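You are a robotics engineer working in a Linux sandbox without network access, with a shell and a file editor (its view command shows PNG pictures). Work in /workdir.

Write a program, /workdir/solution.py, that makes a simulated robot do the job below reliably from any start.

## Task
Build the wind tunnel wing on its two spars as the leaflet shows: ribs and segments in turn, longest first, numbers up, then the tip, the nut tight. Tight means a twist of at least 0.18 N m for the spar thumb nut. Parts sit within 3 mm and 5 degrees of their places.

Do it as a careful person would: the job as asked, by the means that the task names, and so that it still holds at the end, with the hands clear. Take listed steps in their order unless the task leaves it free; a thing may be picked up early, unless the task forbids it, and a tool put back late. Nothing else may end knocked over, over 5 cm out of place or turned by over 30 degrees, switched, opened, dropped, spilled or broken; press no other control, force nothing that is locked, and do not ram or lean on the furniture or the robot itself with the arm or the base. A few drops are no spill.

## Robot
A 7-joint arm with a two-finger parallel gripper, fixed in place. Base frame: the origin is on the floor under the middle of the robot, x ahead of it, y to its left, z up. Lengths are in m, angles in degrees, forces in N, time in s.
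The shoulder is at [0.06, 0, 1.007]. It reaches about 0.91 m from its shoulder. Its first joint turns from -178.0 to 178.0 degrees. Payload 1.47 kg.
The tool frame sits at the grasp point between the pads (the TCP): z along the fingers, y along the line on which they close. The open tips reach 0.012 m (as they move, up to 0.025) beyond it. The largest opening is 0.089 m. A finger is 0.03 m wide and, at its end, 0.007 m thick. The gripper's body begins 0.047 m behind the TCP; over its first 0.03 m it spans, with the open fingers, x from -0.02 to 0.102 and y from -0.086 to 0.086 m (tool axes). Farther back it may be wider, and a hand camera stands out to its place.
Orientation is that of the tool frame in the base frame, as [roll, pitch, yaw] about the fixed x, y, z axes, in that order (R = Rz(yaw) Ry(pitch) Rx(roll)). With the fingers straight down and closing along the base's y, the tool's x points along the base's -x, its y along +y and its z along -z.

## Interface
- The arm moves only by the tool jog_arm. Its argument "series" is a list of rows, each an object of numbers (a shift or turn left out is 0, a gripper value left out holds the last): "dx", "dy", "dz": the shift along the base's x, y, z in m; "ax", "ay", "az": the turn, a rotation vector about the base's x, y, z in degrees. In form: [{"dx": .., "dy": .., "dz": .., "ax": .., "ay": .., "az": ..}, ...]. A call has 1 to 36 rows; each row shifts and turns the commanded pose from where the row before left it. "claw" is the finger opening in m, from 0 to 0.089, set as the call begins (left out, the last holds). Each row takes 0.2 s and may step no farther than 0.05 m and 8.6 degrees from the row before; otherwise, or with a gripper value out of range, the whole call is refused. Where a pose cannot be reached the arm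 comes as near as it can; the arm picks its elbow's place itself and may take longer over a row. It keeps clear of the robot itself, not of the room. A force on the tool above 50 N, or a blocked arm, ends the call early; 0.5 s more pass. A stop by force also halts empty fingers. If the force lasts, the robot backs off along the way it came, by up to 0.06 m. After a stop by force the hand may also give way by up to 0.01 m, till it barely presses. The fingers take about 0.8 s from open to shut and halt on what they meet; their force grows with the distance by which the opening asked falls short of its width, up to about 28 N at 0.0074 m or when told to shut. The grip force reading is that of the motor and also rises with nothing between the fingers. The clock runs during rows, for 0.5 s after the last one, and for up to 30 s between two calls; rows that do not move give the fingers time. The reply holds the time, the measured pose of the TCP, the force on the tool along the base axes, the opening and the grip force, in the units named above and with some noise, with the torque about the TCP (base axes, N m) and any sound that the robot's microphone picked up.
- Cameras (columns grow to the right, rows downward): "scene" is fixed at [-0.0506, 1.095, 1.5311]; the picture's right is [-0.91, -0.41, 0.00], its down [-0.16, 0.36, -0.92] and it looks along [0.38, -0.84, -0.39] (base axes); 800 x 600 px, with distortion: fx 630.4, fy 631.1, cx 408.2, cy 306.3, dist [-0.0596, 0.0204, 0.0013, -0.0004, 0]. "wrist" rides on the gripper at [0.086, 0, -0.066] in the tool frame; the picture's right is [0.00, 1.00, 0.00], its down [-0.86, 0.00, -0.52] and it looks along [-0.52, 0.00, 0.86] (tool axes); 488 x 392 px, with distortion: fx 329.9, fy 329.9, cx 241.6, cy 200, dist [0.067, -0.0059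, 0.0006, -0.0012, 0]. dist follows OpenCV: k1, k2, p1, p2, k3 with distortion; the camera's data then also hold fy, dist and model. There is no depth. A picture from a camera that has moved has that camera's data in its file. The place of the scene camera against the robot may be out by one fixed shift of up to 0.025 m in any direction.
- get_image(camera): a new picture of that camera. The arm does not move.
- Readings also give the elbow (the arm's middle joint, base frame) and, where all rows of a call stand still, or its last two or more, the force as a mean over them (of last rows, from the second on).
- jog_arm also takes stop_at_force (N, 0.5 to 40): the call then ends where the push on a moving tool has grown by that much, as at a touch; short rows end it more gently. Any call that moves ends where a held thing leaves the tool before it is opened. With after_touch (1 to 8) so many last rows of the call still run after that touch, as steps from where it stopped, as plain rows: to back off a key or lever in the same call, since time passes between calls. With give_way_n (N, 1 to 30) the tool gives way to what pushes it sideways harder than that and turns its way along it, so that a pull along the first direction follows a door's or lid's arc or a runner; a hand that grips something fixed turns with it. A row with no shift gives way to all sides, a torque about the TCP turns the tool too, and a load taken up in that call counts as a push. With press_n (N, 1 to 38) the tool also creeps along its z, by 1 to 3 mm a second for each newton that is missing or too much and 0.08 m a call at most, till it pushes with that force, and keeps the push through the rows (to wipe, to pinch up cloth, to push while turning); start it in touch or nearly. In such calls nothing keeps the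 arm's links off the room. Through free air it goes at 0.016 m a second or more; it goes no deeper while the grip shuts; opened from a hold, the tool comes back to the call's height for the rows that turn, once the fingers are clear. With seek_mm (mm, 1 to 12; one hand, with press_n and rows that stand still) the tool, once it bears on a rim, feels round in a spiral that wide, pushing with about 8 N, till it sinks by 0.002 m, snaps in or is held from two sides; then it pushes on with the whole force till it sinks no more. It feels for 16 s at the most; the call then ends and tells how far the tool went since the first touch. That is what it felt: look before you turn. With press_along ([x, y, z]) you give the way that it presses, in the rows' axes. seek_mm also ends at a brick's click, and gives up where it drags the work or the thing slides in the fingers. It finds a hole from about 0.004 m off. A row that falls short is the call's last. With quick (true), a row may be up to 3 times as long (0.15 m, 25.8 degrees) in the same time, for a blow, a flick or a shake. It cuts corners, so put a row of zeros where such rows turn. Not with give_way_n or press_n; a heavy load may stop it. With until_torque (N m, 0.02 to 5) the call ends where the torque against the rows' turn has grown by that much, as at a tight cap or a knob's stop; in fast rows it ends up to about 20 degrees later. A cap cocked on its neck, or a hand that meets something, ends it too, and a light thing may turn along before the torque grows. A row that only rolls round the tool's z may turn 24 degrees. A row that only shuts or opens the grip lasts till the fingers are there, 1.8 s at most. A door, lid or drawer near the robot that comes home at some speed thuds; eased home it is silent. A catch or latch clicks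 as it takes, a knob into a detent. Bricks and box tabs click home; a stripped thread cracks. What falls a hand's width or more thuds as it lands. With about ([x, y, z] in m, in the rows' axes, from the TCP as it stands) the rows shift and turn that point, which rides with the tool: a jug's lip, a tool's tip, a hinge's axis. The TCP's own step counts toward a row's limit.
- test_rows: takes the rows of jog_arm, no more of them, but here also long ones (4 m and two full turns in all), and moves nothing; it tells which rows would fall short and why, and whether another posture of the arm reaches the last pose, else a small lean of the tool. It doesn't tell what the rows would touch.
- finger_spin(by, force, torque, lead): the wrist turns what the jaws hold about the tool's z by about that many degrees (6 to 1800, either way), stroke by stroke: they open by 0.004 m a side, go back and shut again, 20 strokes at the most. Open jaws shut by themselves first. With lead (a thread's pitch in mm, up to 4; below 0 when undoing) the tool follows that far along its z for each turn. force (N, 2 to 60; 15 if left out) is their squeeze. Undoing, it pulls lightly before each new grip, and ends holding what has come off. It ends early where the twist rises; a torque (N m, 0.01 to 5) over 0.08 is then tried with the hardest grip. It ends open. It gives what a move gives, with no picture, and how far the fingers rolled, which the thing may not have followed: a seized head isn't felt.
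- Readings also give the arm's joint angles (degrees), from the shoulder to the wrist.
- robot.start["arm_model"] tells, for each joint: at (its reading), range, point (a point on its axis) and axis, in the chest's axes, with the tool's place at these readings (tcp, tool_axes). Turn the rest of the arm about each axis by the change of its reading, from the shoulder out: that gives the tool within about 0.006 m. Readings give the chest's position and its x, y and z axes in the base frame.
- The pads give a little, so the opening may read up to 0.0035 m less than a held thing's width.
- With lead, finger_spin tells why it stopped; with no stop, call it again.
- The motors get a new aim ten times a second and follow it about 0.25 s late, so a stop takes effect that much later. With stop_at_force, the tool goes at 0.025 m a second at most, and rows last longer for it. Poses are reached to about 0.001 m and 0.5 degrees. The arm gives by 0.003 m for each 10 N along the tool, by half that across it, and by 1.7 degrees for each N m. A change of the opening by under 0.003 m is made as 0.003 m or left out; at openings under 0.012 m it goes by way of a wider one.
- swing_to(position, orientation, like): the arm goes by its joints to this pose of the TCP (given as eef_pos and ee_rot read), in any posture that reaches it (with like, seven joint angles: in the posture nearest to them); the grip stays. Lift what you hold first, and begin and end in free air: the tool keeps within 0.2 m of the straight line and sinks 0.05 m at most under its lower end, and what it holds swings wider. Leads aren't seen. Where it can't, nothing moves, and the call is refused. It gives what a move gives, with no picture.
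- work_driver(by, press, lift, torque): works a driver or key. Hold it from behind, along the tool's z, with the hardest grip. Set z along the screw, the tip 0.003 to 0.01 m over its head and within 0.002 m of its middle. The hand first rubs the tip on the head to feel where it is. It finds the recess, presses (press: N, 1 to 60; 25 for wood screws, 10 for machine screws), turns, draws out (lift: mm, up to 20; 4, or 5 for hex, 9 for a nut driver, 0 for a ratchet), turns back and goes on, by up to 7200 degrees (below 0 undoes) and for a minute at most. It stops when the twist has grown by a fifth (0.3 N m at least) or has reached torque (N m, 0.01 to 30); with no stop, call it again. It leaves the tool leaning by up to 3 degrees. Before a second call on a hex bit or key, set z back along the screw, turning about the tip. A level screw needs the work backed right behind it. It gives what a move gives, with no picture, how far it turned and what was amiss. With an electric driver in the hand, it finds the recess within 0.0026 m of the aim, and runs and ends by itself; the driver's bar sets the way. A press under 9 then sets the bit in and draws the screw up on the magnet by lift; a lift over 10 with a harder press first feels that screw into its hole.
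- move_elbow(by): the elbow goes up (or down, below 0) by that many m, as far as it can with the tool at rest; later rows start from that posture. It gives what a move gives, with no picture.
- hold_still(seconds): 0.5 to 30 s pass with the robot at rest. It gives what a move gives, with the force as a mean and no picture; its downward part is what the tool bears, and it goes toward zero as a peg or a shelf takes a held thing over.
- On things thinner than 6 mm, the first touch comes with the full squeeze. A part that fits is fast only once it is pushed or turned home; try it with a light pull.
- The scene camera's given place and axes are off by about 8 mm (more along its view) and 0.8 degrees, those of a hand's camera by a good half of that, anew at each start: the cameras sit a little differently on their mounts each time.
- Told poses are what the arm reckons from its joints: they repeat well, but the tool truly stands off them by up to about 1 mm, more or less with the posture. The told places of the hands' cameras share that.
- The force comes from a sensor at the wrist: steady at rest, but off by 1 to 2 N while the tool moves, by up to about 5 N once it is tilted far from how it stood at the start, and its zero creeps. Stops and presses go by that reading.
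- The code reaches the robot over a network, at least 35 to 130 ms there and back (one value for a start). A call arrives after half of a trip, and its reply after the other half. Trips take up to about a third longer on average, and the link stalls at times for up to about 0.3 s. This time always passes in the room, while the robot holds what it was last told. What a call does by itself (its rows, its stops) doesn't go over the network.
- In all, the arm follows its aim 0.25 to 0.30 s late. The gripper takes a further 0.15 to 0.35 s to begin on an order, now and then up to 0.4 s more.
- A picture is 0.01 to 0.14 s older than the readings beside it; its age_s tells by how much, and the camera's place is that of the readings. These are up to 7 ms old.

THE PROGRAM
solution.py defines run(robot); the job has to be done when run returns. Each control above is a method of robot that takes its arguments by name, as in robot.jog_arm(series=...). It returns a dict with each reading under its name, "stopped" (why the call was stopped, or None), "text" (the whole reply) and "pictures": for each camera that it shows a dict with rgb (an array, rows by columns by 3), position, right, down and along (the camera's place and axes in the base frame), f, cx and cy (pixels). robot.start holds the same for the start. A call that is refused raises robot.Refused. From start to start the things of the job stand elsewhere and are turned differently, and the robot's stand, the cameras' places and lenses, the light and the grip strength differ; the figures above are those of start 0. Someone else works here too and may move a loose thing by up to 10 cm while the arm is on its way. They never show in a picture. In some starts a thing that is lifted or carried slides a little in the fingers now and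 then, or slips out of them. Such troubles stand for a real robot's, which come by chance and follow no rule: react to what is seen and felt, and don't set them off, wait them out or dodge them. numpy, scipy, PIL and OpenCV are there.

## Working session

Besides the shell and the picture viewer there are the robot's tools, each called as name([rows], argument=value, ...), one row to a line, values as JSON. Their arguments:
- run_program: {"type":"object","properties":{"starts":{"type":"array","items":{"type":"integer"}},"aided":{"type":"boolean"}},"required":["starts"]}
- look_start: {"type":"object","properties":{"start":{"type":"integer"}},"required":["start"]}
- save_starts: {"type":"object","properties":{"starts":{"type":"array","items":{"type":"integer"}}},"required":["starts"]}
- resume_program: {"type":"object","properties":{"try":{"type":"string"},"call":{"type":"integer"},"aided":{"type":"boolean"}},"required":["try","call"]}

Start 0 reads:
t: 0.0
eef_pos: [0.3061, 0.094, 1.1738]
ee_rot: [-180.0, 0.0, 180.0]
contact_force: [0.0, 0.0, 0.0]
wrist_torque: [0.0, 0.0, 0.0]
opening: 0.0888
grasp_force: 0.0
joint angles: [64.0, -41.9, -22.5, 113.7, -15.4, 105.4, -137.4]
elbow: [0.0081, -0.1521, 1.257]
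chest position: [-0.0, -0.0, 1.0069]
chest axes: [[1.0, -0.0002, 0.0], [0.0002, 1.0, 0.0], [0.0, 0.0, 1.0]]
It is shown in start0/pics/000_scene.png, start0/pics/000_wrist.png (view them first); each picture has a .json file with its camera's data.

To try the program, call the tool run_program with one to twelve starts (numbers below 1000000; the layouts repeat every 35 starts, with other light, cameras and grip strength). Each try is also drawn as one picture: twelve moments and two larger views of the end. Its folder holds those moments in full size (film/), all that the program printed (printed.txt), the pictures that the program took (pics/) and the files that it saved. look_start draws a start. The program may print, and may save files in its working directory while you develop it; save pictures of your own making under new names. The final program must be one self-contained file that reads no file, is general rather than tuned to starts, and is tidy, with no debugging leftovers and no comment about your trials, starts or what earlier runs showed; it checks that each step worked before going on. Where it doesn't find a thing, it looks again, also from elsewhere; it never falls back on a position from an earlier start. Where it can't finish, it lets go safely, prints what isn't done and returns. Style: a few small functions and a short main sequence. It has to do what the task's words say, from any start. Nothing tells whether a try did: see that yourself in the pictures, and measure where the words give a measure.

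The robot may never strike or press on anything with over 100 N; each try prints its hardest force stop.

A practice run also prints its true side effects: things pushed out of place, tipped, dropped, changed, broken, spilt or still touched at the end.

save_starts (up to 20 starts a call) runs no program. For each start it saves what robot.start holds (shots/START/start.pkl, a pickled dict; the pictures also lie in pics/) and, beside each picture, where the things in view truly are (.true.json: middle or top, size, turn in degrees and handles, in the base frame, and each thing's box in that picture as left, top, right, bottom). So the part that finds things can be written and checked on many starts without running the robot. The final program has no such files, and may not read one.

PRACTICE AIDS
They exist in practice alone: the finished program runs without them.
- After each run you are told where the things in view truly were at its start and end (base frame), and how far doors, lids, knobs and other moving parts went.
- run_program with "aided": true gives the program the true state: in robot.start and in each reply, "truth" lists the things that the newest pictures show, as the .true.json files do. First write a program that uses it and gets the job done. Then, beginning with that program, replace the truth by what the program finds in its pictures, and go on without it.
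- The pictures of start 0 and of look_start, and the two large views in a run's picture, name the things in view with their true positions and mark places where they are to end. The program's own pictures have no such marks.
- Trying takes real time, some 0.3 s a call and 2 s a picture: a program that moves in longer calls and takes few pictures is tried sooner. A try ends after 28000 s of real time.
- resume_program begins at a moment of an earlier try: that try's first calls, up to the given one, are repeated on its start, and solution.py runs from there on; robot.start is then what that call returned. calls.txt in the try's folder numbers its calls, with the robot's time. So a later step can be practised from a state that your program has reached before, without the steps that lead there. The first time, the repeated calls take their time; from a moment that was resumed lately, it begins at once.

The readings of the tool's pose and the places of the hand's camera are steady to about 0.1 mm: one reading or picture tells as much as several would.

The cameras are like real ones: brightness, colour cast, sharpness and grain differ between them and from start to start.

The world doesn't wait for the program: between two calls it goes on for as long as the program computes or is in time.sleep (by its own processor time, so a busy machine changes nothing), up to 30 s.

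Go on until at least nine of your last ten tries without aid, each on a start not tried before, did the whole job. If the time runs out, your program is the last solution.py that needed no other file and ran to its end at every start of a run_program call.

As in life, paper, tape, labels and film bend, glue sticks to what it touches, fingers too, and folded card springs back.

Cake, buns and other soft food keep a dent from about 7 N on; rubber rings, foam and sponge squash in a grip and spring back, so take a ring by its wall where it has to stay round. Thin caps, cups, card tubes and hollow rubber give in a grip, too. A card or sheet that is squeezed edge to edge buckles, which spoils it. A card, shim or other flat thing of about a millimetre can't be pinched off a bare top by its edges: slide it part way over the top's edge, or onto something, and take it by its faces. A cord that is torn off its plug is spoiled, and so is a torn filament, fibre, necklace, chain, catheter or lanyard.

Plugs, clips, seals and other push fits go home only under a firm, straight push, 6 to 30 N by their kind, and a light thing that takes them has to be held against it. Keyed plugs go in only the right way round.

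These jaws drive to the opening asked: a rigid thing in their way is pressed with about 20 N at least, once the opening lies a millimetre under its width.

```bash
cd /workdir; ls -laR . | head -50; cat start0/pics/*.json; nproc; free -g; python3 -V; pip list 2>/dev/null
```

```text
.:
total 16
drwxr-xr-x  4 agent agent 4096 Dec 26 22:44 .
drwxr-xr-x 22 root  root  4096 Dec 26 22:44 ..
drwxr-xr-x  2 agent agent 4096 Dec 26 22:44 pics
drwxr-xr-x  3 agent agent 4096 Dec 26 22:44 start0

./pics:
total 8
drwxr-xr-x 2 agent agent 4096 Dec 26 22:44 .
drwxr-xr-x 4 agent agent 4096 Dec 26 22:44 ..

./start0:
total 12
drwxr-xr-x 3 agent agent 4096 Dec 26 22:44 .
drwxr-xr-x 4 agent agent 4096 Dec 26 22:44 ..
drwxr-xr-x 2 agent agent 4096 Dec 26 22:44 pics

./start0/pics:
total 1096
drwxr-xr-x 2 agent agent   4096 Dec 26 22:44 .
drwxr-xr-x 3 agent agent   4096 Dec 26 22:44 ..
-rw-r--r-- 1 agent agent    277 Jan  1  1970 000_scene.json
-rw-r--r-- 1 agent agent 845721 Jan  1  1970 000_scene.png
-rw-r--r-- 1 agent agent    275 Jan  1  1970 000_wrist.json
-rw-r--r-- 1 agent agent 254502 Jan  1  1970 000_wrist.png
{"position": [-0.0506, 1.095, 1.5311], "right": [-0.9122, -0.4097, 0.0], "down": [-0.1604, 0.3572, -0.9202], "along": [0.377, -0.8394, -0.3916], "f": 630.4, "cx": 408.2, "cy": 306.3, "fy": 631.1, "dist": [-0.0596, 0.0204, 0.0013, -0.0004, 0], "model": "radial", "age_s": 0.052}{"position": [0.2195, 0.0938, 1.2408], "right": [0.0005, 1.0, -0.0002], "down": [0.8558, -0.0003, 0.5173], "along": [0.5173, -0.0004, -0.8558], "f": 329.9, "cx": 241.6, "cy": 200.0, "fy": 329.9, "dist": [0.067, -0.0059, 0.0006, -0.0012, 0], "model": "radial", "age_s": 0.028}2
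               total        used        free      shared  buff/cache   available
Mem:               3           0           3           0           0           3
Swap:              0           0           0
Python 3.13.15
```

View /workdir/start0/pics/000_scene.png

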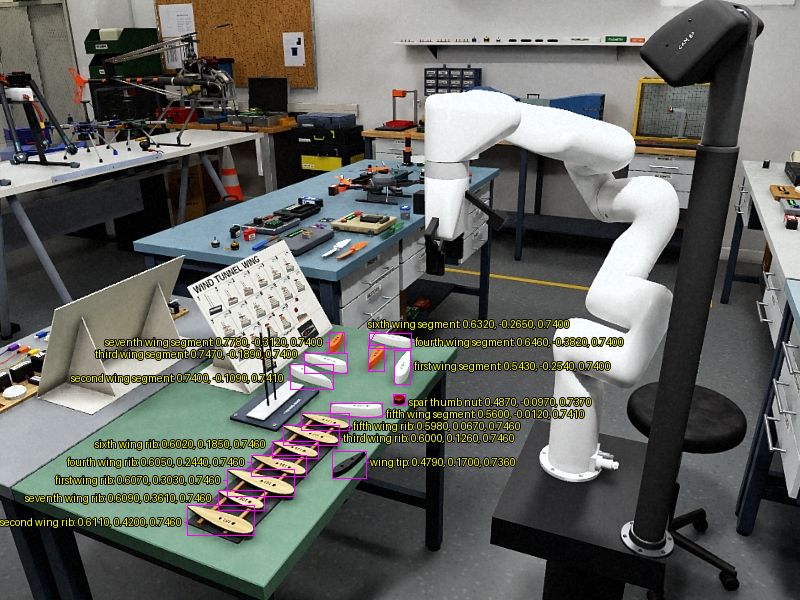

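View /workdir/start0/pics/000_wrist.png

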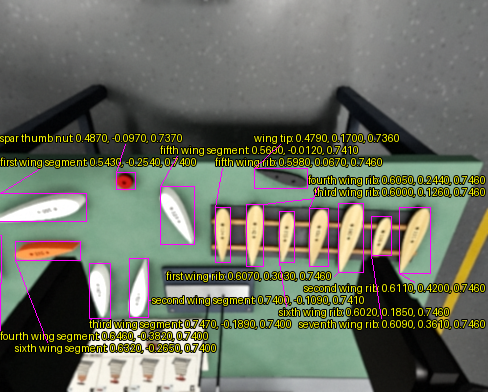

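save_starts(starts=[0,1,2,3,4,5,6,7,8,9,10,11,12,13,14,15,16,17,18,19])

```text
shots/0: start.pkl, pics/000_scene.true.json, pics/000_wrist.true.json
shots/1: start.pkl, pics/000_scene.true.json, pics/000_wrist.true.json
shots/2: start.pkl, pics/000_scene.true.json, pics/000_wrist.true.json
shots/3: start.pkl, pics/000_scene.true.json, pics/000_wrist.true.json
shots/4: start.pkl, pics/000_scene.true.json, pics/000_wrist.true.json
shots/5: start.pkl, pics/000_scene.true.json, pics/000_wrist.true.json
shots/6: start.pkl, pics/000_scene.true.json, pics/000_wrist.true.json
shots/7: start.pkl, pics/000_scene.true.json, pics/000_wrist.true.json
shots/8: start.pkl, pics/000_scene.true.json, pics/000_wrist.true.json
shots/9: start.pkl, pics/000_scene.true.json, pics/000_wrist.true.json
shots/10: start.pkl, pics/000_scene.true.json, pics/000_wrist.true.json
shots/11: start.pkl, pics/000_scene.true.json, pics/000_wrist.true.json
shots/12: start.pkl, pics/000_scene.true.json, pics/000_wrist.true.json
shots/13: start.pkl, pics/000_scene.true.json, pics/000_wrist.true.json
shots/14: start.pkl, pics/000_scene.true.json, pics/000_wrist.true.json
shots/15: start.pkl, pics/000_scene.true.json, pics/000_wrist.true.json
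shots/16: start.pkl, pics/000_scene.true.json, pics/000_wrist.true.json
shots/17: start.pkl, pics/000_scene.true.json, pics/000_wrist.true.json
shots/18: start.pkl, pics/000_scene.true.json, pics/000_wrist.true.json
shots/19: start.pkl, pics/000_scene.true.json, pics/000_wrist.true.json
```

look_start(start=1)

```text
t: 0.0
eef_pos: [0.2881, -0.3616, 1.2097]
ee_rot: [179.9, 0.0, -179.9]
contact_force: [0.0, 0.0, 0.0]
wrist_torque: [0.0, 0.0, 0.0]
opening: 0.0888
grasp_force: 0.0
joint angles: [-53.9, -3.2, -3.7, 79.9, -0.1, 103.3, 122.3]
elbow: [0.0791, -0.0309, 1.302]
chest position: [-0.0, 0.0, 1.0071]
chest axes: [[1.0, -0.0002, 0.0], [0.0002, 1.0, 0.0], [0.0, 0.0, 1.0]]
pictures: runs/002_start1/pics/000_scene.png, runs/002_start1/pics/000_wrist.png
```

```bash
cd /workdir; ls -R runs shots/0; cat shots/0/pics/000_scene.true.json; echo; python3 -c "
import pickle
s=pickle.load(open('shots/0/start.pkl','rb'))
for k,v in s.items():
    if k=='pictures':
        for c,p in v.items():
            print(c,{a:(b if a!='rgb' else b.shape) for a,b in p.items()})
    else: print(k,':',v)
"; python3 -c "import cv2,numpy,scipy,PIL;print(cv2.__version__,numpy.__version__,scipy.__version__,PIL.__version__)"; python3 -c "import matplotlib"; python3 -c "import torch"; python3 -c "import sklearn"; which gcc g++
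```

```text
runs:
002_start1

runs/002_start1:
pics

runs/002_start1/pics:
000_scene.json
000_scene.png
000_wrist.json
000_wrist.png

shots/0:
pics
start.pkl

shots/0/pics:
000_scene.json
000_scene.png
000_scene.true.json
000_wrist.json
000_wrist.png
000_wrist.true.json
{"time_s": 0.0, "things": [{"name": "first wing rib", "centre": [0.607, 0.303, 0.746], "size": [0.16, 0.035, 0.005], "yaw": -2.0, "tilt": 0, "foot_top_z": [0.744, 0.749], "box": [227, 469, 294, 496]}, {"name": "first wing segment", "centre": [0.543, -0.254, 0.74], "size": [0.16, 0.035, 0.021], "yaw": -77.0, "tilt": 0, "foot_top_z": [0.73, 0.751], "box": [394, 350, 410, 384]}, {"name": "second wing rib", "centre": [0.611, 0.42, 0.746], "size": [0.151, 0.033, 0.005], "yaw": -2.0, "tilt": 0, "foot_top_z": [0.744, 0.749], "box": [187, 505, 254, 535]}, {"name": "second wing segment", "centre": [0.74, -0.109, 0.741], "size": [0.151, 0.033, 0.021], "yaw": 166.0, "tilt": 0, "foot_top_z": [0.73, 0.751], "box": [290, 364, 333, 389]}, {"name": "third wing rib", "centre": [0.6, 0.126, 0.746], "size": [0.142, 0.031, 0.005], "yaw": -2.0, "tilt": 0, "foot_top_z": [0.744, 0.749], "box": [283, 425, 339, 445]}, {"name": "third wing segment", "centre": [0.747, -0.189, 0.74], "size": [0.142, 0.031, 0.021], "yaw": -6.0, "tilt": 0, "foot_top_z": [0.73, 0.751], "box": [304, 353, 347, 373]}, {"name": "fourth wing rib", "centre": [0.605, 0.244, 0.746], "size": [0.133, 0.03, 0.005], "yaw": -2.0, "tilt": 0, "foot_top_z": [0.744, 0.749], "box": [251, 455, 306, 476]}, {"name": "fourth wing segment", "centre": [0.646, -0.382, 0.74], "size": [0.133, 0.03, 0.021], "yaw": -1.0, "tilt": 0, "foot_top_z": [0.73, 0.751], "box": [369, 333, 411, 348]}, {"name": "fifth wing rib", "centre": [0.598, 0.067, 0.746], "size": [0.124, 0.028, 0.005],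 "yaw": -2.0, "tilt": 0, "foot_top_z": [0.744, 0.749], "box": [301, 413, 349, 430]}, {"name": "fifth wing segment", "centre": [0.56, -0.012, 0.741], "size": [0.124, 0.028, 0.021], "yaw": 21.0, "tilt": 0, "foot_top_z": [0.73, 0.751], "box": [330, 403, 382, 417]}, {"name": "sixth wing rib", "centre": [0.602, 0.185, 0.746], "size": [0.115, 0.026, 0.005], "yaw": -2.0, "tilt": 0, "foot_top_z": [0.744, 0.749], "box": [272, 441, 318, 458]}, {"name": "sixth wing segment", "centre": [0.632, -0.265, 0.74], "size": [0.115, 0.026, 0.021], "yaw": 97.0, "tilt": 0, "foot_top_z": [0.73, 0.751], "box": [368, 345, 384, 371]}, {"name": "seventh wing rib", "centre": [0.609, 0.361, 0.746], "size": [0.106, 0.024, 0.005], "yaw": -2.0, "tilt": 0, "foot_top_z": [0.744, 0.749], "box": [218, 490, 264, 510]}, {"name": "seventh wing segment", "centre": [0.778, -0.312, 0.74], "size": [0.106, 0.024, 0.021], "yaw": -80.0, "tilt": 0, "foot_top_z": [0.73, 0.751], "box": [329, 332, 344, 353]}, {"name": "wing tip", "centre": [0.479, 0.17, 0.736], "size": [0.097, 0.022, 0.012], "yaw": -107.0, "tilt": 0, "foot_top_z": [0.73, 0.742], "box": [332, 451, 366, 478]}, {"name": "spar thumb nut", "centre": [0.487, -0.097, 0.737], "size": [0.027, 0.027, 0.014], "yaw": -109.0, "tilt": 0, "foot_top_z": [0.73, 0.744], "box": [393, 394, 405, 405]}]}
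stopped : None
text : t: 0.0
eef_pos: [0.3061, 0.094, 1.1738]
ee_rot: [-180.0, 0.0, 180.0]
contact_force: [0.0, 0.0, 0.0]
wrist_torque: [0.0, 0.0, 0.0]
opening: 0.0888
grasp_force: 0.0
joint angles: [64.0, -41.9, -22.5, 113.7, -15.4, 105.4, -137.4]
elbow: [0.0081, -0.1521, 1.257]
chest position: [-0.0, -0.0, 1.0069]
chest axes: [[1.0, -0.0002, 0.0], [0.0002, 1.0, 0.0], [0.0, 0.0, 1.0]]
t : 0.0
eef_pos : [0.3061, 0.094, 1.1738]
ee_rot : [-180.0, 0.0, 180.0]
contact_force : [0.0, 0.0, 0.0]
wrist_torque : [0.0, 0.0, 0.0]
opening : 0.0888
grasp_force : 0.0
joint angles : [64.0, -41.9, -22.5, 113.7, -15.4, 105.4, -137.4]
elbow : [0.0081, -0.1521, 1.257]
chest position : [-0.0, -0.0, 1.0069]
chest axes : [[1.0, -0.0002, 0.0], [0.0002, 1.0, 0.0], [0.0, 0.0, 1.0]]
scene {'position': array([-0.0506,  1.095 ,  1.5311]), 'right': array([-0.9122, -0.4097,  0.    ]), 'down': array([-0.1604,  0.3572, -0.9202]), 'along': array([ 0.377 , -0.8394, -0.3916]), 'f': 630.4, 'cx': 408.2, 'cy': 306.3, 'fy': 631.1, 'dist': array([-0.0596,  0.0204,  0.0013, -0.0004,  0.    ]), 'model': 'radial', 'age_s': 0.052, 'rgb': (600, 800, 3)}
wrist {'position': array([0.2195, 0.0938, 1.2408]), 'right': array([ 5.e-04,  1.e+00, -2.e-04]), 'down': array([ 8.558e-01, -3.000e-04,  5.173e-01]), 'along': array([ 5.173e-01, -4.000e-04, -8.558e-01]), 'f': 329.9, 'cx': 241.6, 'cy': 200.0, 'fy': 329.9, 'dist': array([ 0.067 , -0.0059,  0.0006, -0.0012,  0.    ]), 'model': 'radial', 'age_s': 0.028, 'rgb': (392, 488, 3)}
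arm_model : {'at': [64.0, -41.92, -22.55, 113.7, -15.43, 105.43, -137.36], 'range': [[-175.0, 175.0], [-116.0, 118.0], [-175.0, 175.0], [-3.0, 181.0], [-175.0, 175.0], [-95.0, 178.0], [-175.0, 175.0]], 'point': [[0.06, 0.0, 0.0], [0.06, 0.0, 0.0], [-0.0258, -0.1759, 0.218], [0.0081, -0.1523, 0.2504], [0.2503, 0.0427, 0.4135], [0.2503, 0.0427, 0.4135], [0.3062, 0.0942, 0.3165]], 'axis': [[0.0, 0.0, 1.0], [-0.8988, 0.4383, 0.0], [-0.2928, -0.6005, 0.7441], [-0.705, 0.6613, 0.2562], [0.7091, 0.653, 0.2659], [-0.6773, 0.7357, -0.0003], [0.0001, -0.0003, -1.0]], 'slides': [False, False, False, False, False, False, False], 'tcp': [0.3063, 0.0941, 0.1667], 'tool_axes': [[-1.0, 0.0001, -0.0001], [0.0001, 1.0, -0.0003], [0.0001, -0.0003, -1.0]]}
4.12.0 2.3.5 1.16.1 12.3.0Traceback (most recent call last):
  File "<string>", line 1, in <module>
    import matplotlib
ModuleNotFoundError: No module named 'matplotlib'
Traceback (most recent call last):
  File "<string>", line 1, in <module>
    import torch
ModuleNotFoundError: No module named 'torch'
Traceback (most recent call last):
  File "<string>", line 1, in <module>
    import sklearn
ModuleNotFoundError: No module named 'sklearn'
which: no gcc in (/usr/local/sbin:/usr/local/bin:/usr/sbin:/usr/bin:/sbin:/bin)
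which: no g++ in (/usr/local/sbin:/usr/local/bin:/usr/sbin:/usr/bin:/sbin:/bin)
```

View /workdir/runs/002_start1/pics/000_scene.png

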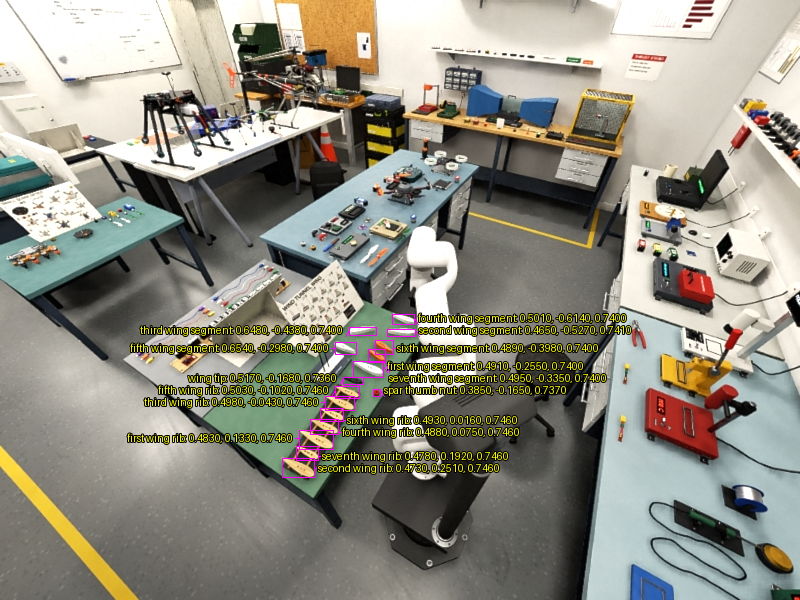

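View /workdir/runs/002_start1/pics/000_wrist.png

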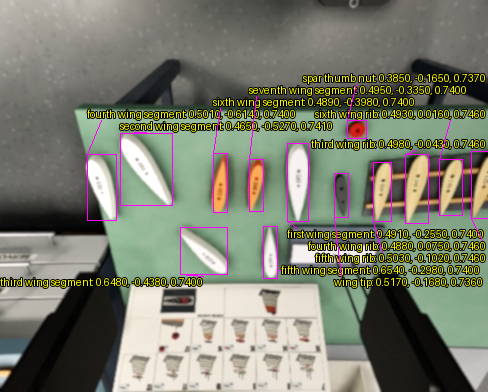

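save_starts(starts=[20,21,22,23,24,25,26,27,28,29,30,31,32,33,34])

```text
shots/20: start.pkl, pics/000_scene.true.json, pics/000_wrist.true.json
shots/21: start.pkl, pics/000_scene.true.json, pics/000_wrist.true.json
shots/22: start.pkl, pics/000_scene.true.json, pics/000_wrist.true.json
shots/23: start.pkl, pics/000_scene.true.json, pics/000_wrist.true.json
shots/24: start.pkl, pics/000_scene.true.json, pics/000_wrist.true.json
shots/25: start.pkl, pics/000_scene.true.json, pics/000_wrist.true.json
shots/26: start.pkl, pics/000_scene.true.json, pics/000_wrist.true.json
shots/27: start.pkl, pics/000_scene.true.json, pics/000_wrist.true.json
shots/28: start.pkl, pics/000_scene.true.json, pics/000_wrist.true.json
shots/29: start.pkl, pics/000_scene.true.json, pics/000_wrist.true.json
shots/30: start.pkl, pics/000_scene.true.json, pics/000_wrist.true.json
shots/31: start.pkl, pics/000_scene.true.json, pics/000_wrist.true.json
shots/32: start.pkl, pics/000_scene.true.json, pics/000_wrist.true.json
shots/33: start.pkl, pics/000_scene.true.json, pics/000_wrist.true.json
shots/34: start.pkl, pics/000_scene.true.json, pics/000_wrist.true.json
```

```bash
cd /workdir; mkdir -p tmp; cat > tools.py <<'E'
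import pickle, json, numpy as np, cv2
def load(i): return pickle.load(open(f'/workdir/shots/{i}/start.pkl','rb'))
def truth(i):
    d={}
    for c in ('scene','wrist'):
        for t in json.load(open(f'/workdir/shots/{i}/pics/000_{c}.true.json'))['things']:
            d[t['name']]=t
    return d
def save(p,rgb): cv2.imwrite(p,np.ascontiguousarray(rgb[...,::-1]) if rgb.ndim==3 else rgb)
def montage(ims,cols):
    h=max(i.shape[0] for i in ims); w=max(i.shape[1] for i in ims)
    rows=(len(ims)+cols-1)//cols
    out=np.zeros((rows*h,cols*w,3),np.uint8)
    for k,i in enumerate(ims):
        if i.ndim==2: i=np.dstack([i]*3)
        out[k//cols*h:k//cols*h+i.shape[0],k%cols*w:k%cols*w+i.shape[1]]=i
    return out
E
python3 -c "
from tools import *
save('tmp/m1.png',montage([load(i)['pictures']['wrist']['rgb'] for i in range(12)],4))
for i in range(35):
    s=load(i);t=truth(i)
    P=np.array([v['centre'] for v in t.values()])
    w=s['pictures']['wrist']
    print(i,s['eef_pos'],s['ee_rot'],s['chest position'][2],len(t),P.min(0),P.max(0),w['rgb'].shape,w['f'],np.round(w['position']-s['eef_pos'],4),np.round(w['along'],3))
"
```

```text
0 [0.3061, 0.094, 1.1738] [-180.0, 0.0, 180.0] 1.0069 16 [ 0.479 -0.382  0.736] [0.778 0.42  0.746] (392, 488, 3) 329.9 [-0.0866 -0.0002  0.067 ] [ 0.517 -0.    -0.856]
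1 [0.2881, -0.3616, 1.2097] [179.9, 0.0, -179.9] 1.0071 16 [ 0.385 -0.614  0.736] [0.654 0.251 0.746] (392, 488, 3) 329.9 [-0.0869 -0.0007  0.0671] [ 0.518  0.    -0.856]
2 [0.3316, -0.3133, 1.1207] [180.0, 0.0, 179.9] 1.007 16 [ 0.39  -0.523  0.736] [0.613 0.306 0.746] (392, 488, 3) 329.9 [-0.087   0.0001  0.0671] [ 0.517 -0.001 -0.856]
3 [0.3913, 0.0054, 1.155] [179.9, 0.0, 180.0] 1.0071 16 [ 0.386 -0.486  0.736] [0.657 0.353 0.746] (392, 488, 3) 329.9 [-0.0866 -0.0004  0.067 ] [ 0.516  0.001 -0.856]
4 [0.3774, -0.1057, 1.121] [-179.9, 0.0, -179.8] 1.0069 16 [ 0.405 -0.5    0.736] [0.601 0.256 0.746] (392, 488, 3) 329.9 [-0.087  -0.0003  0.0674] [ 0.516  0.002 -0.857]
5 [0.3581, -0.2201, 1.1861] [179.9, 0.0, -180.0] 1.0071 16 [ 0.488 -0.392  0.736] [0.73  0.447 0.746] (392, 488, 3) 329.9 [-0.0863 -0.0003  0.0671] [ 0.517  0.002 -0.856]
6 [0.4754, 0.2424, 1.1182] [-179.9, 0.1, 179.9] 1.0068 16 [ 0.497 -0.443  0.736] [0.694 0.399 0.746] (392, 488, 3) 329.9 [-0.0861  0.0002  0.0669] [ 0.518 -0.001 -0.856]
7 [0.4638, -0.1203, 1.1686] [-180.0, 0.1, 179.9] 1.007 16 [ 0.504 -0.443  0.736] [0.698 0.399 0.746] (392, 488, 3) 329.9 [-0.0864  0.      0.0668] [ 0.519 -0.002 -0.855]
8 [0.4685, 0.256, 1.1563] [180.0, 0.0, 179.9] 1.007 16 [ 0.464 -0.559  0.736] [0.681 0.255 0.746] (392, 488, 3) 329.9 [-0.0864 -0.0004  0.0671] [ 0.518  0.    -0.856]
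9 [0.3045, 0.0984, 1.1717] [180.0, 0.0, 180.0] 1.0069 16 [ 0.441 -0.39   0.736] [0.701 0.429 0.746] (392, 488, 3) 329.9 [-0.0859 -0.0003  0.067 ] [ 0.518  0.002 -0.855]
10 [0.3913, -0.0189, 1.1635] [180.0, 0.0, -180.0] 1.0069 16 [ 0.529 -0.484  0.736] [0.748 0.35  0.746] (392, 488, 3) 329.9 [-0.0868  0.0001  0.0671] [ 0.517 -0.001 -0.856]
11 [0.3907, 0.0311, 1.2137] [-180.0, 0.0, 180.0] 1.0069 15 [ 0.516 -0.328  0.736] [0.759 0.4   0.746] (392, 488, 3) 329.9 [-0.0867 -0.0006  0.0668] [ 0.518  0.001 -0.856]
12 [0.3993, -0.075, 1.1312] [-179.9, -0.2, -179.9] 1.0069 16 [ 0.421 -0.435  0.736] [0.62  0.4   0.746] (392, 488, 3) 329.9 [-0.0856 -0.0003  0.0672] [ 0.515 -0.001 -0.857]
13 [0.3779, -0.301, 1.1817] [180.0, 0.0, -180.0] 1.0072 16 [ 0.492 -0.449  0.736] [0.716 0.397 0.746] (392, 488, 3) 329.9 [-0.0862  0.0008  0.0671] [ 0.518  0.    -0.856]
14 [0.4122, 0.146, 1.1505] [180.0, 0.0, 180.0] 1.0071 16 [ 0.534 -0.439  0.736] [0.759 0.367 0.746] (392, 488, 3) 329.9 [-0.086  -0.0001  0.0668] [ 0.518  0.002 -0.855]
15 [0.3784, -0.1002, 1.144] [-179.9, 0.0, 179.9] 1.0071 16 [ 0.492 -0.489  0.736] [0.717 0.355 0.746] (392, 488, 3) 329.9 [-0.0863 -0.0003  0.0673] [ 0.517 -0.003 -0.856]
16 [0.3562, 0.1388, 1.1596] [-180.0, 0.0, 179.9] 1.007 16 [ 0.564 -0.508  0.736] [0.727 0.345 0.746] (392, 488, 3) 329.9 [-0.0867 -0.0003  0.0671] [ 0.516  0.    -0.856]
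17 [0.3438, -0.3088, 1.1405] [179.9, 0.0, 179.9] 1.007 16 [ 0.445 -0.539  0.736] [0.631 0.312 0.746] (392, 488, 3) 329.9 [-0.0862  0.      0.0667] [ 0.517  0.    -0.856]
18 [0.3755, 0.1119, 1.1925] [179.9, 0.0, -180.0] 1.007 16 [ 0.525 -0.514  0.736] [0.716 0.306 0.746] (392, 488, 3) 329.9 [-0.0867 -0.0005  0.0674] [ 0.516  0.    -0.856]
19 [0.3898, 0.0524, 1.1897] [180.0, 0.0, 180.0] 1.007 16 [ 0.441 -0.438  0.736] [0.729 0.41  0.746] (392, 488, 3) 329.9 [-0.0864 -0.0001  0.067 ] [ 0.519 -0.    -0.855]
20 [0.3803, -0.1233, 1.1494] [-180.0, 0.0, 179.9] 1.0072 16 [ 0.385 -0.487  0.736] [0.676 0.353 0.746] (392, 488, 3) 329.9 [-0.0858 -0.0001  0.0674] [ 0.517  0.    -0.856]
21 [0.3611, -0.1035, 1.2116] [-180.0, 0.0, -180.0] 1.0071 16 [ 0.435 -0.485  0.736] [0.715 0.348 0.746] (392, 488, 3) 329.9 [-0.087   0.      0.0671] [ 0.517 -0.    -0.856]
22 [0.3571, 0.3273, 1.1505] [180.0, 0.0, -180.0] 1.0068 15 [ 0.481 -0.37   0.736] [0.731 0.407 0.746] (392, 488, 3) 329.9 [-0.0866  0.0004  0.067 ] [ 0.518 -0.002 -0.856]
23 [0.355, 0.2157, 1.1276] [180.0, 0.0, -179.9] 1.0069 16 [ 0.466 -0.441  0.736] [0.732 0.41  0.746] (392, 488, 3) 329.9 [-0.0871 -0.0001  0.0671] [ 0.517  0.001 -0.856]
24 [0.4759, -0.1951, 1.122] [180.0, -0.1, 179.9] 1.007 16 [ 0.413 -0.354  0.736] [0.714 0.413 0.746] (392, 488, 3) 329.9 [-0.087   0.0003  0.0671] [ 0.517 -0.001 -0.856]
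25 [0.2364, -0.2813, 1.1698] [-180.0, 0.0, 179.8] 1.0071 16 [ 0.399 -0.596  0.736] [0.607 0.264 0.746] (392, 488, 3) 329.9 [-0.0869  0.0001  0.0671] [ 0.518  0.    -0.855]
26 [0.4216, -0.0893, 1.1577] [-180.0, 0.0, 180.0] 1.0071 16 [ 0.38  -0.525  0.736] [0.633 0.351 0.746] (392, 488, 3) 329.9 [-0.0869  0.      0.0671] [ 0.519  0.001 -0.855]
27 [0.3764, -0.1101, 1.2089] [-180.0, 0.0, -179.9] 1.007 16 [ 0.384 -0.488  0.736] [0.662 0.34  0.746] (392, 488, 3) 329.9 [-0.0862 -0.0001  0.067 ] [ 0.516  0.001 -0.856]
28 [0.2986, 0.219, 1.1878] [179.9, 0.0, 179.9] 1.007 16 [ 0.376 -0.41   0.736] [0.643 0.403 0.746] (392, 488, 3) 329.9 [-0.0873  0.0003  0.0673] [ 0.518  0.    -0.855]
29 [0.3037, 0.3491, 1.1852] [180.0, 0.0, -180.0] 1.007 16 [ 0.352 -0.385  0.736] [0.632 0.445 0.746] (392, 488, 3) 329.9 [-0.0862 -0.0002  0.0673] [ 0.517 -0.002 -0.856]
30 [0.2986, 0.1177, 1.199] [180.0, 0.0, 179.9] 1.007 16 [ 0.491 -0.492  0.736] [0.759 0.315 0.746] (392, 488, 3) 329.9 [-0.0865 -0.0006  0.0672] [ 0.517 -0.001 -0.856]
31 [0.3875, 0.2378, 1.1956] [-180.0, 0.0, -180.0] 1.0069 16 [ 0.421 -0.625  0.736] [0.726 0.251 0.746] (392, 488, 3) 329.9 [-0.0862  0.0001  0.0671] [ 0.517 -0.002 -0.856]
32 [0.4099, -0.1324, 1.1566] [179.9, -0.1, 180.0] 1.0069 16 [ 0.483 -0.406  0.736] [0.733 0.41  0.746] (392, 488, 3) 329.9 [-0.086  -0.0002  0.0672] [ 0.516  0.003 -0.856]
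33 [0.4377, 0.0164, 1.1633] [-179.9, 0.3, 179.7] 1.0068 16 [ 0.477 -0.412  0.736] [0.77  0.408 0.746] (392, 488, 3) 329.9 [-0.087   0.0005  0.0662] [ 0.52  -0.003 -0.854]
34 [0.4271, 0.0548, 1.1304] [-180.0, 0.0, 180.0] 1.0071 16 [ 0.426 -0.453  0.736] [0.674 0.333 0.746] (392, 488, 3) 329.9 [-0.0868  0.0002  0.067 ] [ 0.517 -0.001 -0.856]
```

View /workdir/tmp/m1.png

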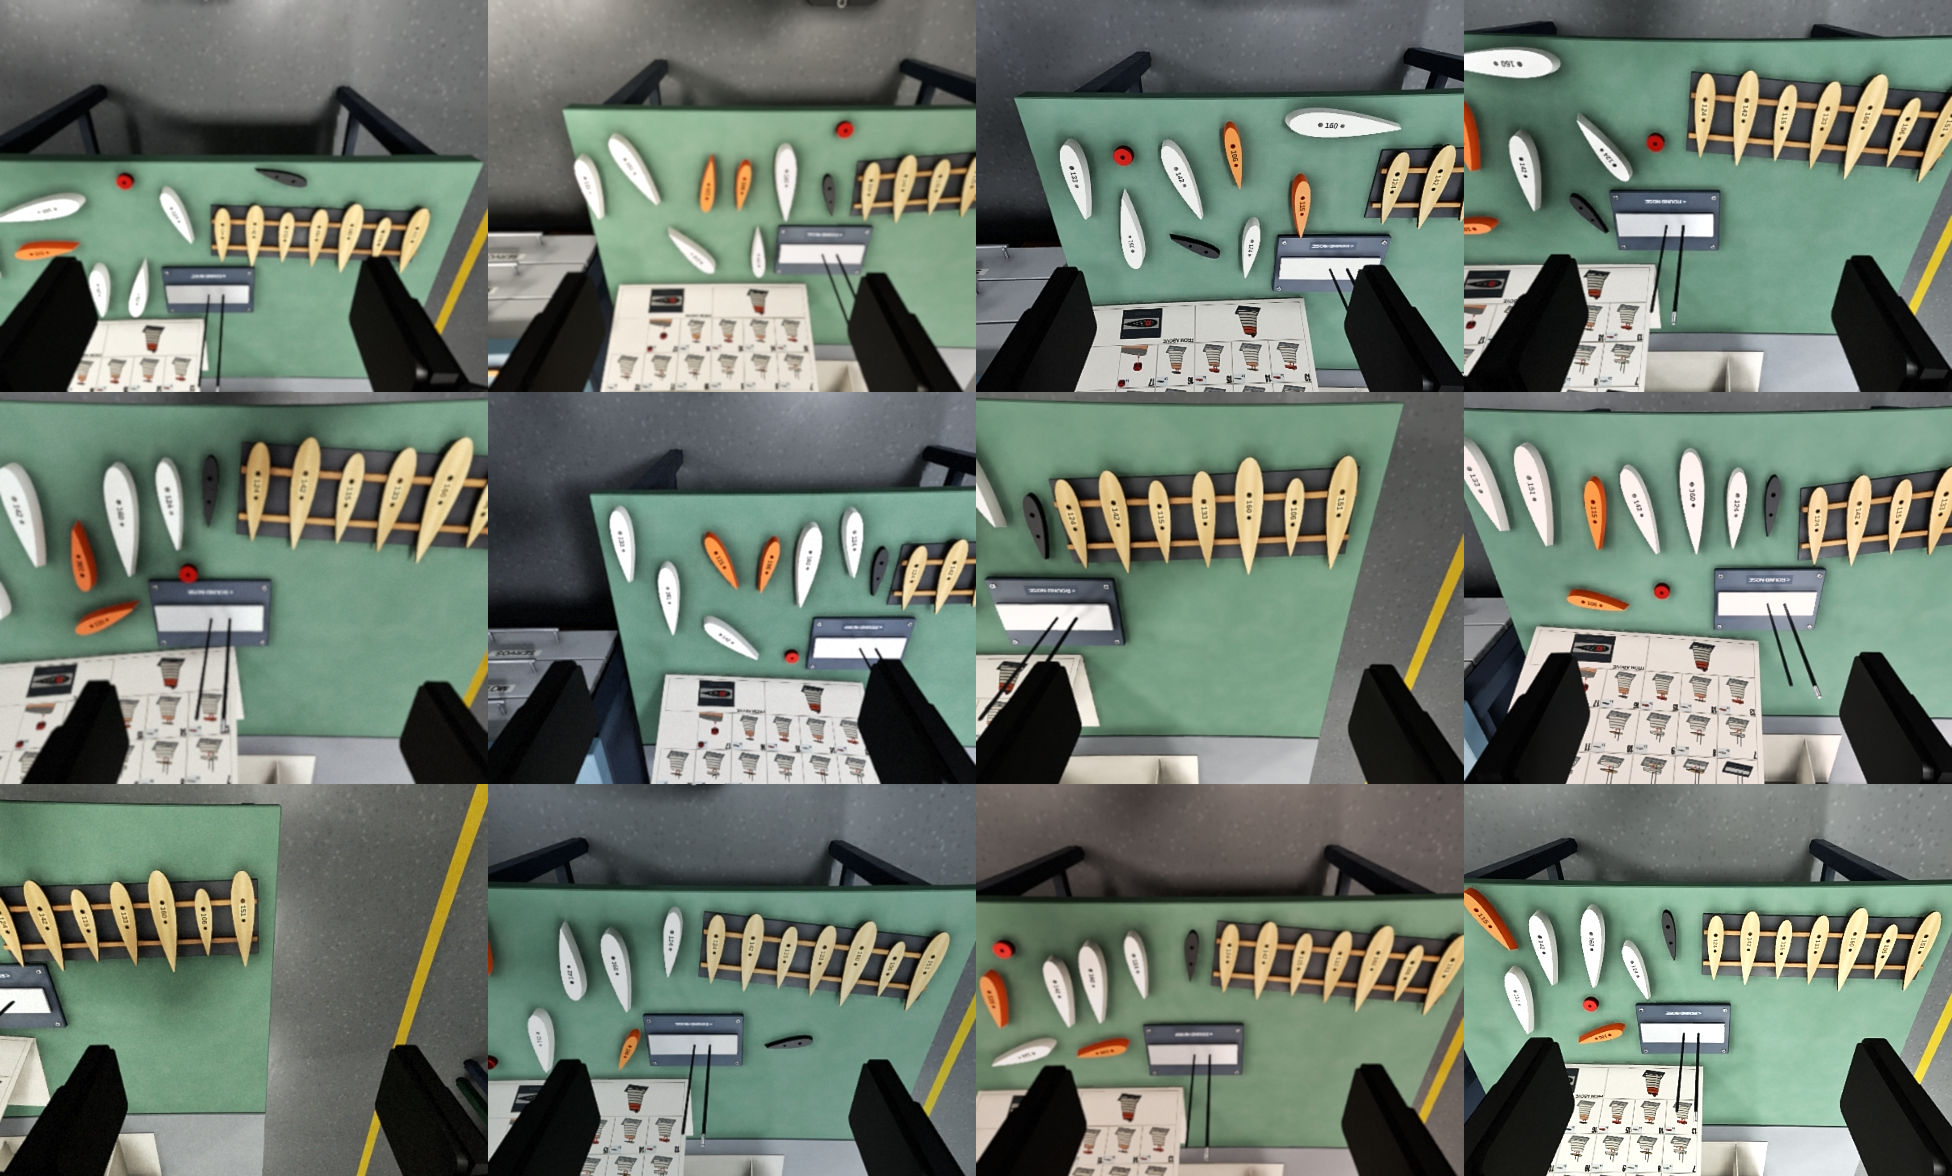

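```bash
cd /workdir; cat > common.py <<'E'
import numpy as np, cv2, pickle
from scipy.spatial.transform import Rotation as Rot
def rot_of(r): return Rot.from_euler('xyz', r['ee_rot'], degrees=True)
def down(yaw=0, tilt=0):
    """tool down; yaw about z; tilt: about the tool's y"""
    return Rot.from_euler('z', yaw, degrees=True)*Rot.from_euler('y',180+tilt,degrees=True)
class Arm:
    def __init__(s, robot):
        s.r=robot; s.last=robot.start; s.n=0
        s.p=np.array(s.last['eef_pos']); s.R=rot_of(s.last)
    def rows(s,p,R,step=0.04,turn=8):
        d=np.array(p)-s.p; a=(R*s.R.inv()).as_rotvec(degrees=True)
        n=int(max(1,np.ceil(np.linalg.norm(d)/step),np.ceil(np.linalg.norm(a)/turn)))
        return [dict(zip(('dx','dy','dz','ax','ay','az'),map(float,np.r_[d,a]/n)))]*n
    def go(s,p,R=None,step=0.04,**k):
        R=s.R if R is None else R
        rows=s.rows(p,R,step)
        for i in range(0,len(rows),36):
            s.last=s.r.jog_arm(series=rows[i:i+36],**k)
        s.p=np.array(p,float); s.R=R
        print('go',np.round(p,4),'->',s.last['eef_pos'],s.last['ee_rot'],s.last['stopped'],s.last['contact_force'],s.last['joint angles'],list(s.last.get('pictures',{})))
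        return s.last
    def snap(s,cam='wrist'):
        r=s.r.get_image(camera=cam)
        pickle.dump(r,open(f'snap{s.n:03d}.pkl','wb')); s.n+=1
        return r
E
cat common.py > solution.py; cat >> solution.py <<'E'
def run(robot):
    a=Arm(robot)
    print(robot.start.get('truth'))
    a.go([0.60,0.03,1.05],down(0)); print(a.last['text']); print(a.last.keys()); r=a.snap(); print(r['text'],r.keys())
    a.go([0.66,-0.10,1.00],down(0,-30)); a.snap()
    a.go([0.72,-0.10,1.00],down(0,-25)); a.snap()
    a.go([0.60,0.03,0.95],down(0,-20)); a.snap()
    a.go([0.60,0.03,0.85],down(0,-30)); a.snap()
    a.go([0.58,0.25,0.85],down(0,0)); a.snap()
    a.go([0.605,0.30,0.80],down(0,0)); a.snap()
    a.go([0.50,0.17,0.80],down(0,0)); a.snap()
    a.go([0.487,-0.097,0.78],down(0,0)); a.snap()
    a.go([0.543,-0.254,0.80],down(0,0)); a.snap()
    a.snap('scene')
E
```

```text
(no output)
```

run_program(starts=[0], aided=true)

```text
start 0: the program ran to its end; ended at 19 s after 21 calls; force stops 0; side effects: none; picture: runs/004_start0/film.png
truly, at the start (base frame, m): first wing rib middle [0.607, 0.303, 0.746], turned -2.0 degrees; first wing segment middle [0.543, -0.254, 0.74], turned -77.0 degrees; second wing rib middle [0.611, 0.42, 0.746], turned -2.0 degrees; second wing segment middle [0.74, -0.109, 0.741], turned 166.0 degrees; third wing rib middle [0.6, 0.126, 0.746], turned -2.0 degrees; third wing segment middle [0.747, -0.189, 0.74], turned -6.0 degrees; fourth wing rib middle [0.605, 0.244, 0.746], turned -2.0 degrees; fourth wing segment middle [0.646, -0.382, 0.74], turned -1.0 degrees; fifth wing rib middle [0.598, 0.067, 0.746], turned -2.0 degrees; fifth wing segment middle [0.56, -0.012, 0.741], turned 21.0 degrees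; sixth wing rib middle [0.602, 0.185, 0.746], turned -2.0 degrees; sixth wing segment middle [0.632, -0.265, 0.74], turned 97.0 degrees; seventh wing rib middle [0.609, 0.361, 0.746], turned -2.0 degrees; seventh wing segment middle [0.778, -0.312, 0.74], turned -80.0 degrees; wing tip middle [0.479, 0.17, 0.736], turned -107.0 degrees; spar thumb nut middle [0.487, -0.097, 0.737], turned -109.0 degrees
truly, at the end (base frame, m): first wing rib middle [0.607, 0.303, 0.746], turned -2.0 degrees; first wing segment middle [0.543, -0.254, 0.74], turned -77.0 degrees; second wing rib middle [0.611, 0.42, 0.746], turned -2.0 degrees; second wing segment middle [0.74, -0.109, 0.741], turned 166.0 degrees; third wing rib middle [0.6, 0.126, 0.746], turned -2.0 degrees; third wing segment middle [0.747, -0.189, 0.74], turned -6.0 degrees; fourth wing rib middle [0.605, 0.244, 0.746], turned -2.0 degrees; fourth wing segment middle [0.646, -0.382, 0.74], turned -1.0 degrees; fifth wing rib middle [0.598, 0.067, 0.746], turned -2.0 degrees; fifth wing segment middle [0.56, -0.012, 0.741], turned 21.0 degrees; sixth wing rib middle [0.602, 0.185, 0.746], turned -2.0 degrees; sixth wing segment middle [0.632, -0.265, 0.74], turned 97.0 degrees; seventh wing rib middle [0.609, 0.361, 0.746], turned -2.0 degrees; seventh wing segment middle [0.778, -0.312, 0.74], turned -80.0 degrees; wing tip middle [0.479, 0.17, 0.736], turned -107.0 degrees; spar thumb nut middle [0.487, -0.097, 0.737], turned -109.0 degrees
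 [0.73, 0.751]}, {'name': 'wing tip', 'centre': [0.479, 0.17, 0.736], 'size': [0.097, 0.022, 0.012], 'yaw': -107.0, 'tilt': 0, 'foot_top_z': [0.73, 0.742]}, {'name': 'spar thumb nut', 'centre': [0.487, -0.097, 0.737], 'size': [0.027, 0.027, 0.014], 'yaw': -109.0, 'tilt': 0, 'foot_top_z': [0.73, 0.744]}]
go [0.6  0.03 1.05] -> [0.6, 0.0294, 1.0491] [-180.0, 0.1, 179.9] None [0.1, 0.0, 0.0] [126.7, -29.1, -105.3, 87.0, -28.2, 85.1, -158.1] []
t: 3.0
eef_pos: [0.6, 0.0294, 1.0491]
ee_rot: [-180.0, 0.1, 179.9]
contact_force: [0.1, 0.0, 0.0]
wrist_torque: [-0.02, 0.01, -0.01]
opening: 0.0888
grasp_force: 0.1
joint angles: [126.7, -29.1, -105.3, 87.0, -28.2, 85.1, -158.1]
elbow: [0.193, -0.0941, 1.256]
joints allow a turn about the tool's z of: [350.0, -30.0]
chest position: [0.0001, -0.0001, 1.0069]
chest axes: [[1.0, 0.0, 0.0], [0.0, 1.0, 0.0001], [0.0, -0.0001, 1.0]]
dict_keys(['stopped', 'text', 't', 'eef_pos', 'ee_rot', 'contact_force', 'wrist_torque', 'opening', 'grasp_force', 'joint angles', 'elbow', "joints allow a turn about the tool's z of", 'chest position', 'chest axes', 'truth', 'pictures'])
taken dict_keys(['stopped', 'text', 'taken', 'truth', 'pictures'])
go [ 0.66 -0.1   1.  ] -> [0.6603, -0.0995, 0.9999] [179.9, 29.7, 179.9] None [-0.1, 0.6, 0.7] [98.0, -30.9, -99.4, 111.6, -42.6, 37.9, -162.6] []
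go [ 0.72 -0.1   1.  ] -> [0.7208, -0.1, 1.0] [-179.9, 24.9, -179.7] None [-0.2, 0.7, 0.5] [119.4, -39.9, -111.7, 91.0, -44.9, 51.3, -164.1] []
go [0.6  0.03 0.95] -> [0.6003, 0.03, 0.949] [-179.8, 20.1, 179.8] None [0.1, 0.5, 0.1] [102.7, -22.8, -94.3, 122.2, -38.8, 41.0, -149.2] []
go [0.6  0.03 0.85] -> [0.6008, 0.0297, 0.8497] [-179.9, 30.0, -179.8] None [0.1, 0.5, 0.4] [124.8, -23.0, -126.0, 130.3, -71.9, 14.9, -121.3] []
go [0.58 0.25 0.85] -> [0.5806, 0.2497, 0.8494] [-179.7, -0.1, 179.8] None [0.0, -0.3, 0.0] [159.8, -44.2, -121.2, 97.0, -41.9, 63.8, -128.5] []
go [0.605 0.3   0.8  ] -> [0.6062, 0.2995, 0.7993] [-179.7, 0.0, 179.9] None [0.1, 0.2, 0.7] [171.6, -55.1, -126.8, 84.7, -47.1, 64.3, -125.7] []
go [0.5  0.17 0.8 ] -> [0.4998, 0.1701, 0.7996] [-179.8, 0.1, 180.0] None [0.1, 0.2, 0.1] [139.3, -34.4, -115.7, 125.1, -43.8, 47.7, -128.1] []
go [ 0.487 -0.097  0.78 ] -> [0.4871, -0.0958, 0.7796] [180.0, 0.1, 180.0] None [0.0, 0.2, -0.2] [101.4, -32.7, -114.7, 132.5, -46.4, 42.6, -159.7] []
go [ 0.543 -0.254  0.8  ] -> [0.5434, -0.2538, 0.7994] [-179.9, 0.0, 179.9] None [-0.1, -0.2, -0.2] [99.7, -48.8, -117.2, 106.6, -51.5, 58.8, -175.2] []
```

```bash
cd /workdir; ls -R runs/004_start0; cat runs/004_start0/calls.txt; cat runs/004_start0/pics/00[12]*.json; python3 -c "
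from tools import *
import glob
fs=sorted(glob.glob('runs/004_start0/pics/*wrist.png'))
print(fs)
ims=[cv2.imread(f)[...,::-1] for f in fs[-10:]]
save('tmp/m1.png',montage([cv2.resize(i,None,fx=2,fy=2,interpolation=cv2.INTER_CUBIC) for i in ims[:4]],2))
save('tmp/m2.png',montage([cv2.resize(i,None,fx=1.35,fy=1.35,interpolation=cv2.INTER_CUBIC) for i in ims[4:]],3))
"
```

```text
runs/004_start0:
calls.txt
film
film.png
pics
printed.txt
snap000.pkl
snap001.pkl
snap002.pkl
snap003.pkl
snap004.pkl
snap005.pkl
snap006.pkl
snap007.pkl
snap008.pkl
snap009.pkl
snap010.pkl
solution.py

runs/004_start0/film:
00_0s.png
01_0s.png
02_6s.png
03_6s.png
04_11s.png
05_11s.png
06_17s.png
07_17s.png
08_19s.png
09_19s.png
10_19s.png
11_19s.png

runs/004_start0/pics:
000_scene.json
000_scene.png
000_wrist.json
000_wrist.png
002_wrist.json
002_wrist.png
004_wrist.json
004_wrist.png
007_wrist.json
007_wrist.png
009_wrist.json
009_wrist.png
011_wrist.json
011_wrist.png
014_wrist.json
014_wrist.png
016_wrist.json
016_wrist.png
018_wrist.json
018_wrist.png
021_wrist.json
021_wrist.png
023_wrist.json
023_wrist.png
024_scene.json
024_scene.png
1 3.0 s jog_arm
2 3.2 s get_image
3 4.8 s jog_arm
4 5.0 s get_image
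5 6.0 s jog_arm
6 6.2 s get_image
7 7.8 s jog_arm
8 8.0 s get_image
9 9.4 s jog_arm
10 9.5 s get_image
11 11.4 s jog_arm
12 11.6 s get_image
13 12.7 s jog_arm
14 12.8 s get_image
15 14.6 s jog_arm
16 14.9 s get_image
17 16.9 s jog_arm
18 17.1 s get_image
19 18.9 s jog_arm
20 19.1 s get_image
21 19.2 s get_image
{"position": [0.5136, 0.0301, 1.1167], "right": [-0.0009, 1.0, 0.0006], "down": [0.8548, 0.0006, 0.5189], "along": [0.5189, 0.001, -0.8548], "f": 329.9, "cx": 241.6, "cy": 200.0, "fy": 329.9, "dist": [0.067, -0.0059, 0.0006, -0.0012, 0], "model": "radial", "age_s": 0.041}['runs/004_start0/pics/000_wrist.png', 'runs/004_start0/pics/002_wrist.png', 'runs/004_start0/pics/004_wrist.png', 'runs/004_start0/pics/007_wrist.png', 'runs/004_start0/pics/009_wrist.png', 'runs/004_start0/pics/011_wrist.png', 'runs/004_start0/pics/014_wrist.png', 'runs/004_start0/pics/016_wrist.png', 'runs/004_start0/pics/018_wrist.png', 'runs/004_start0/pics/021_wrist.png', 'runs/004_start0/pics/023_wrist.png']
```

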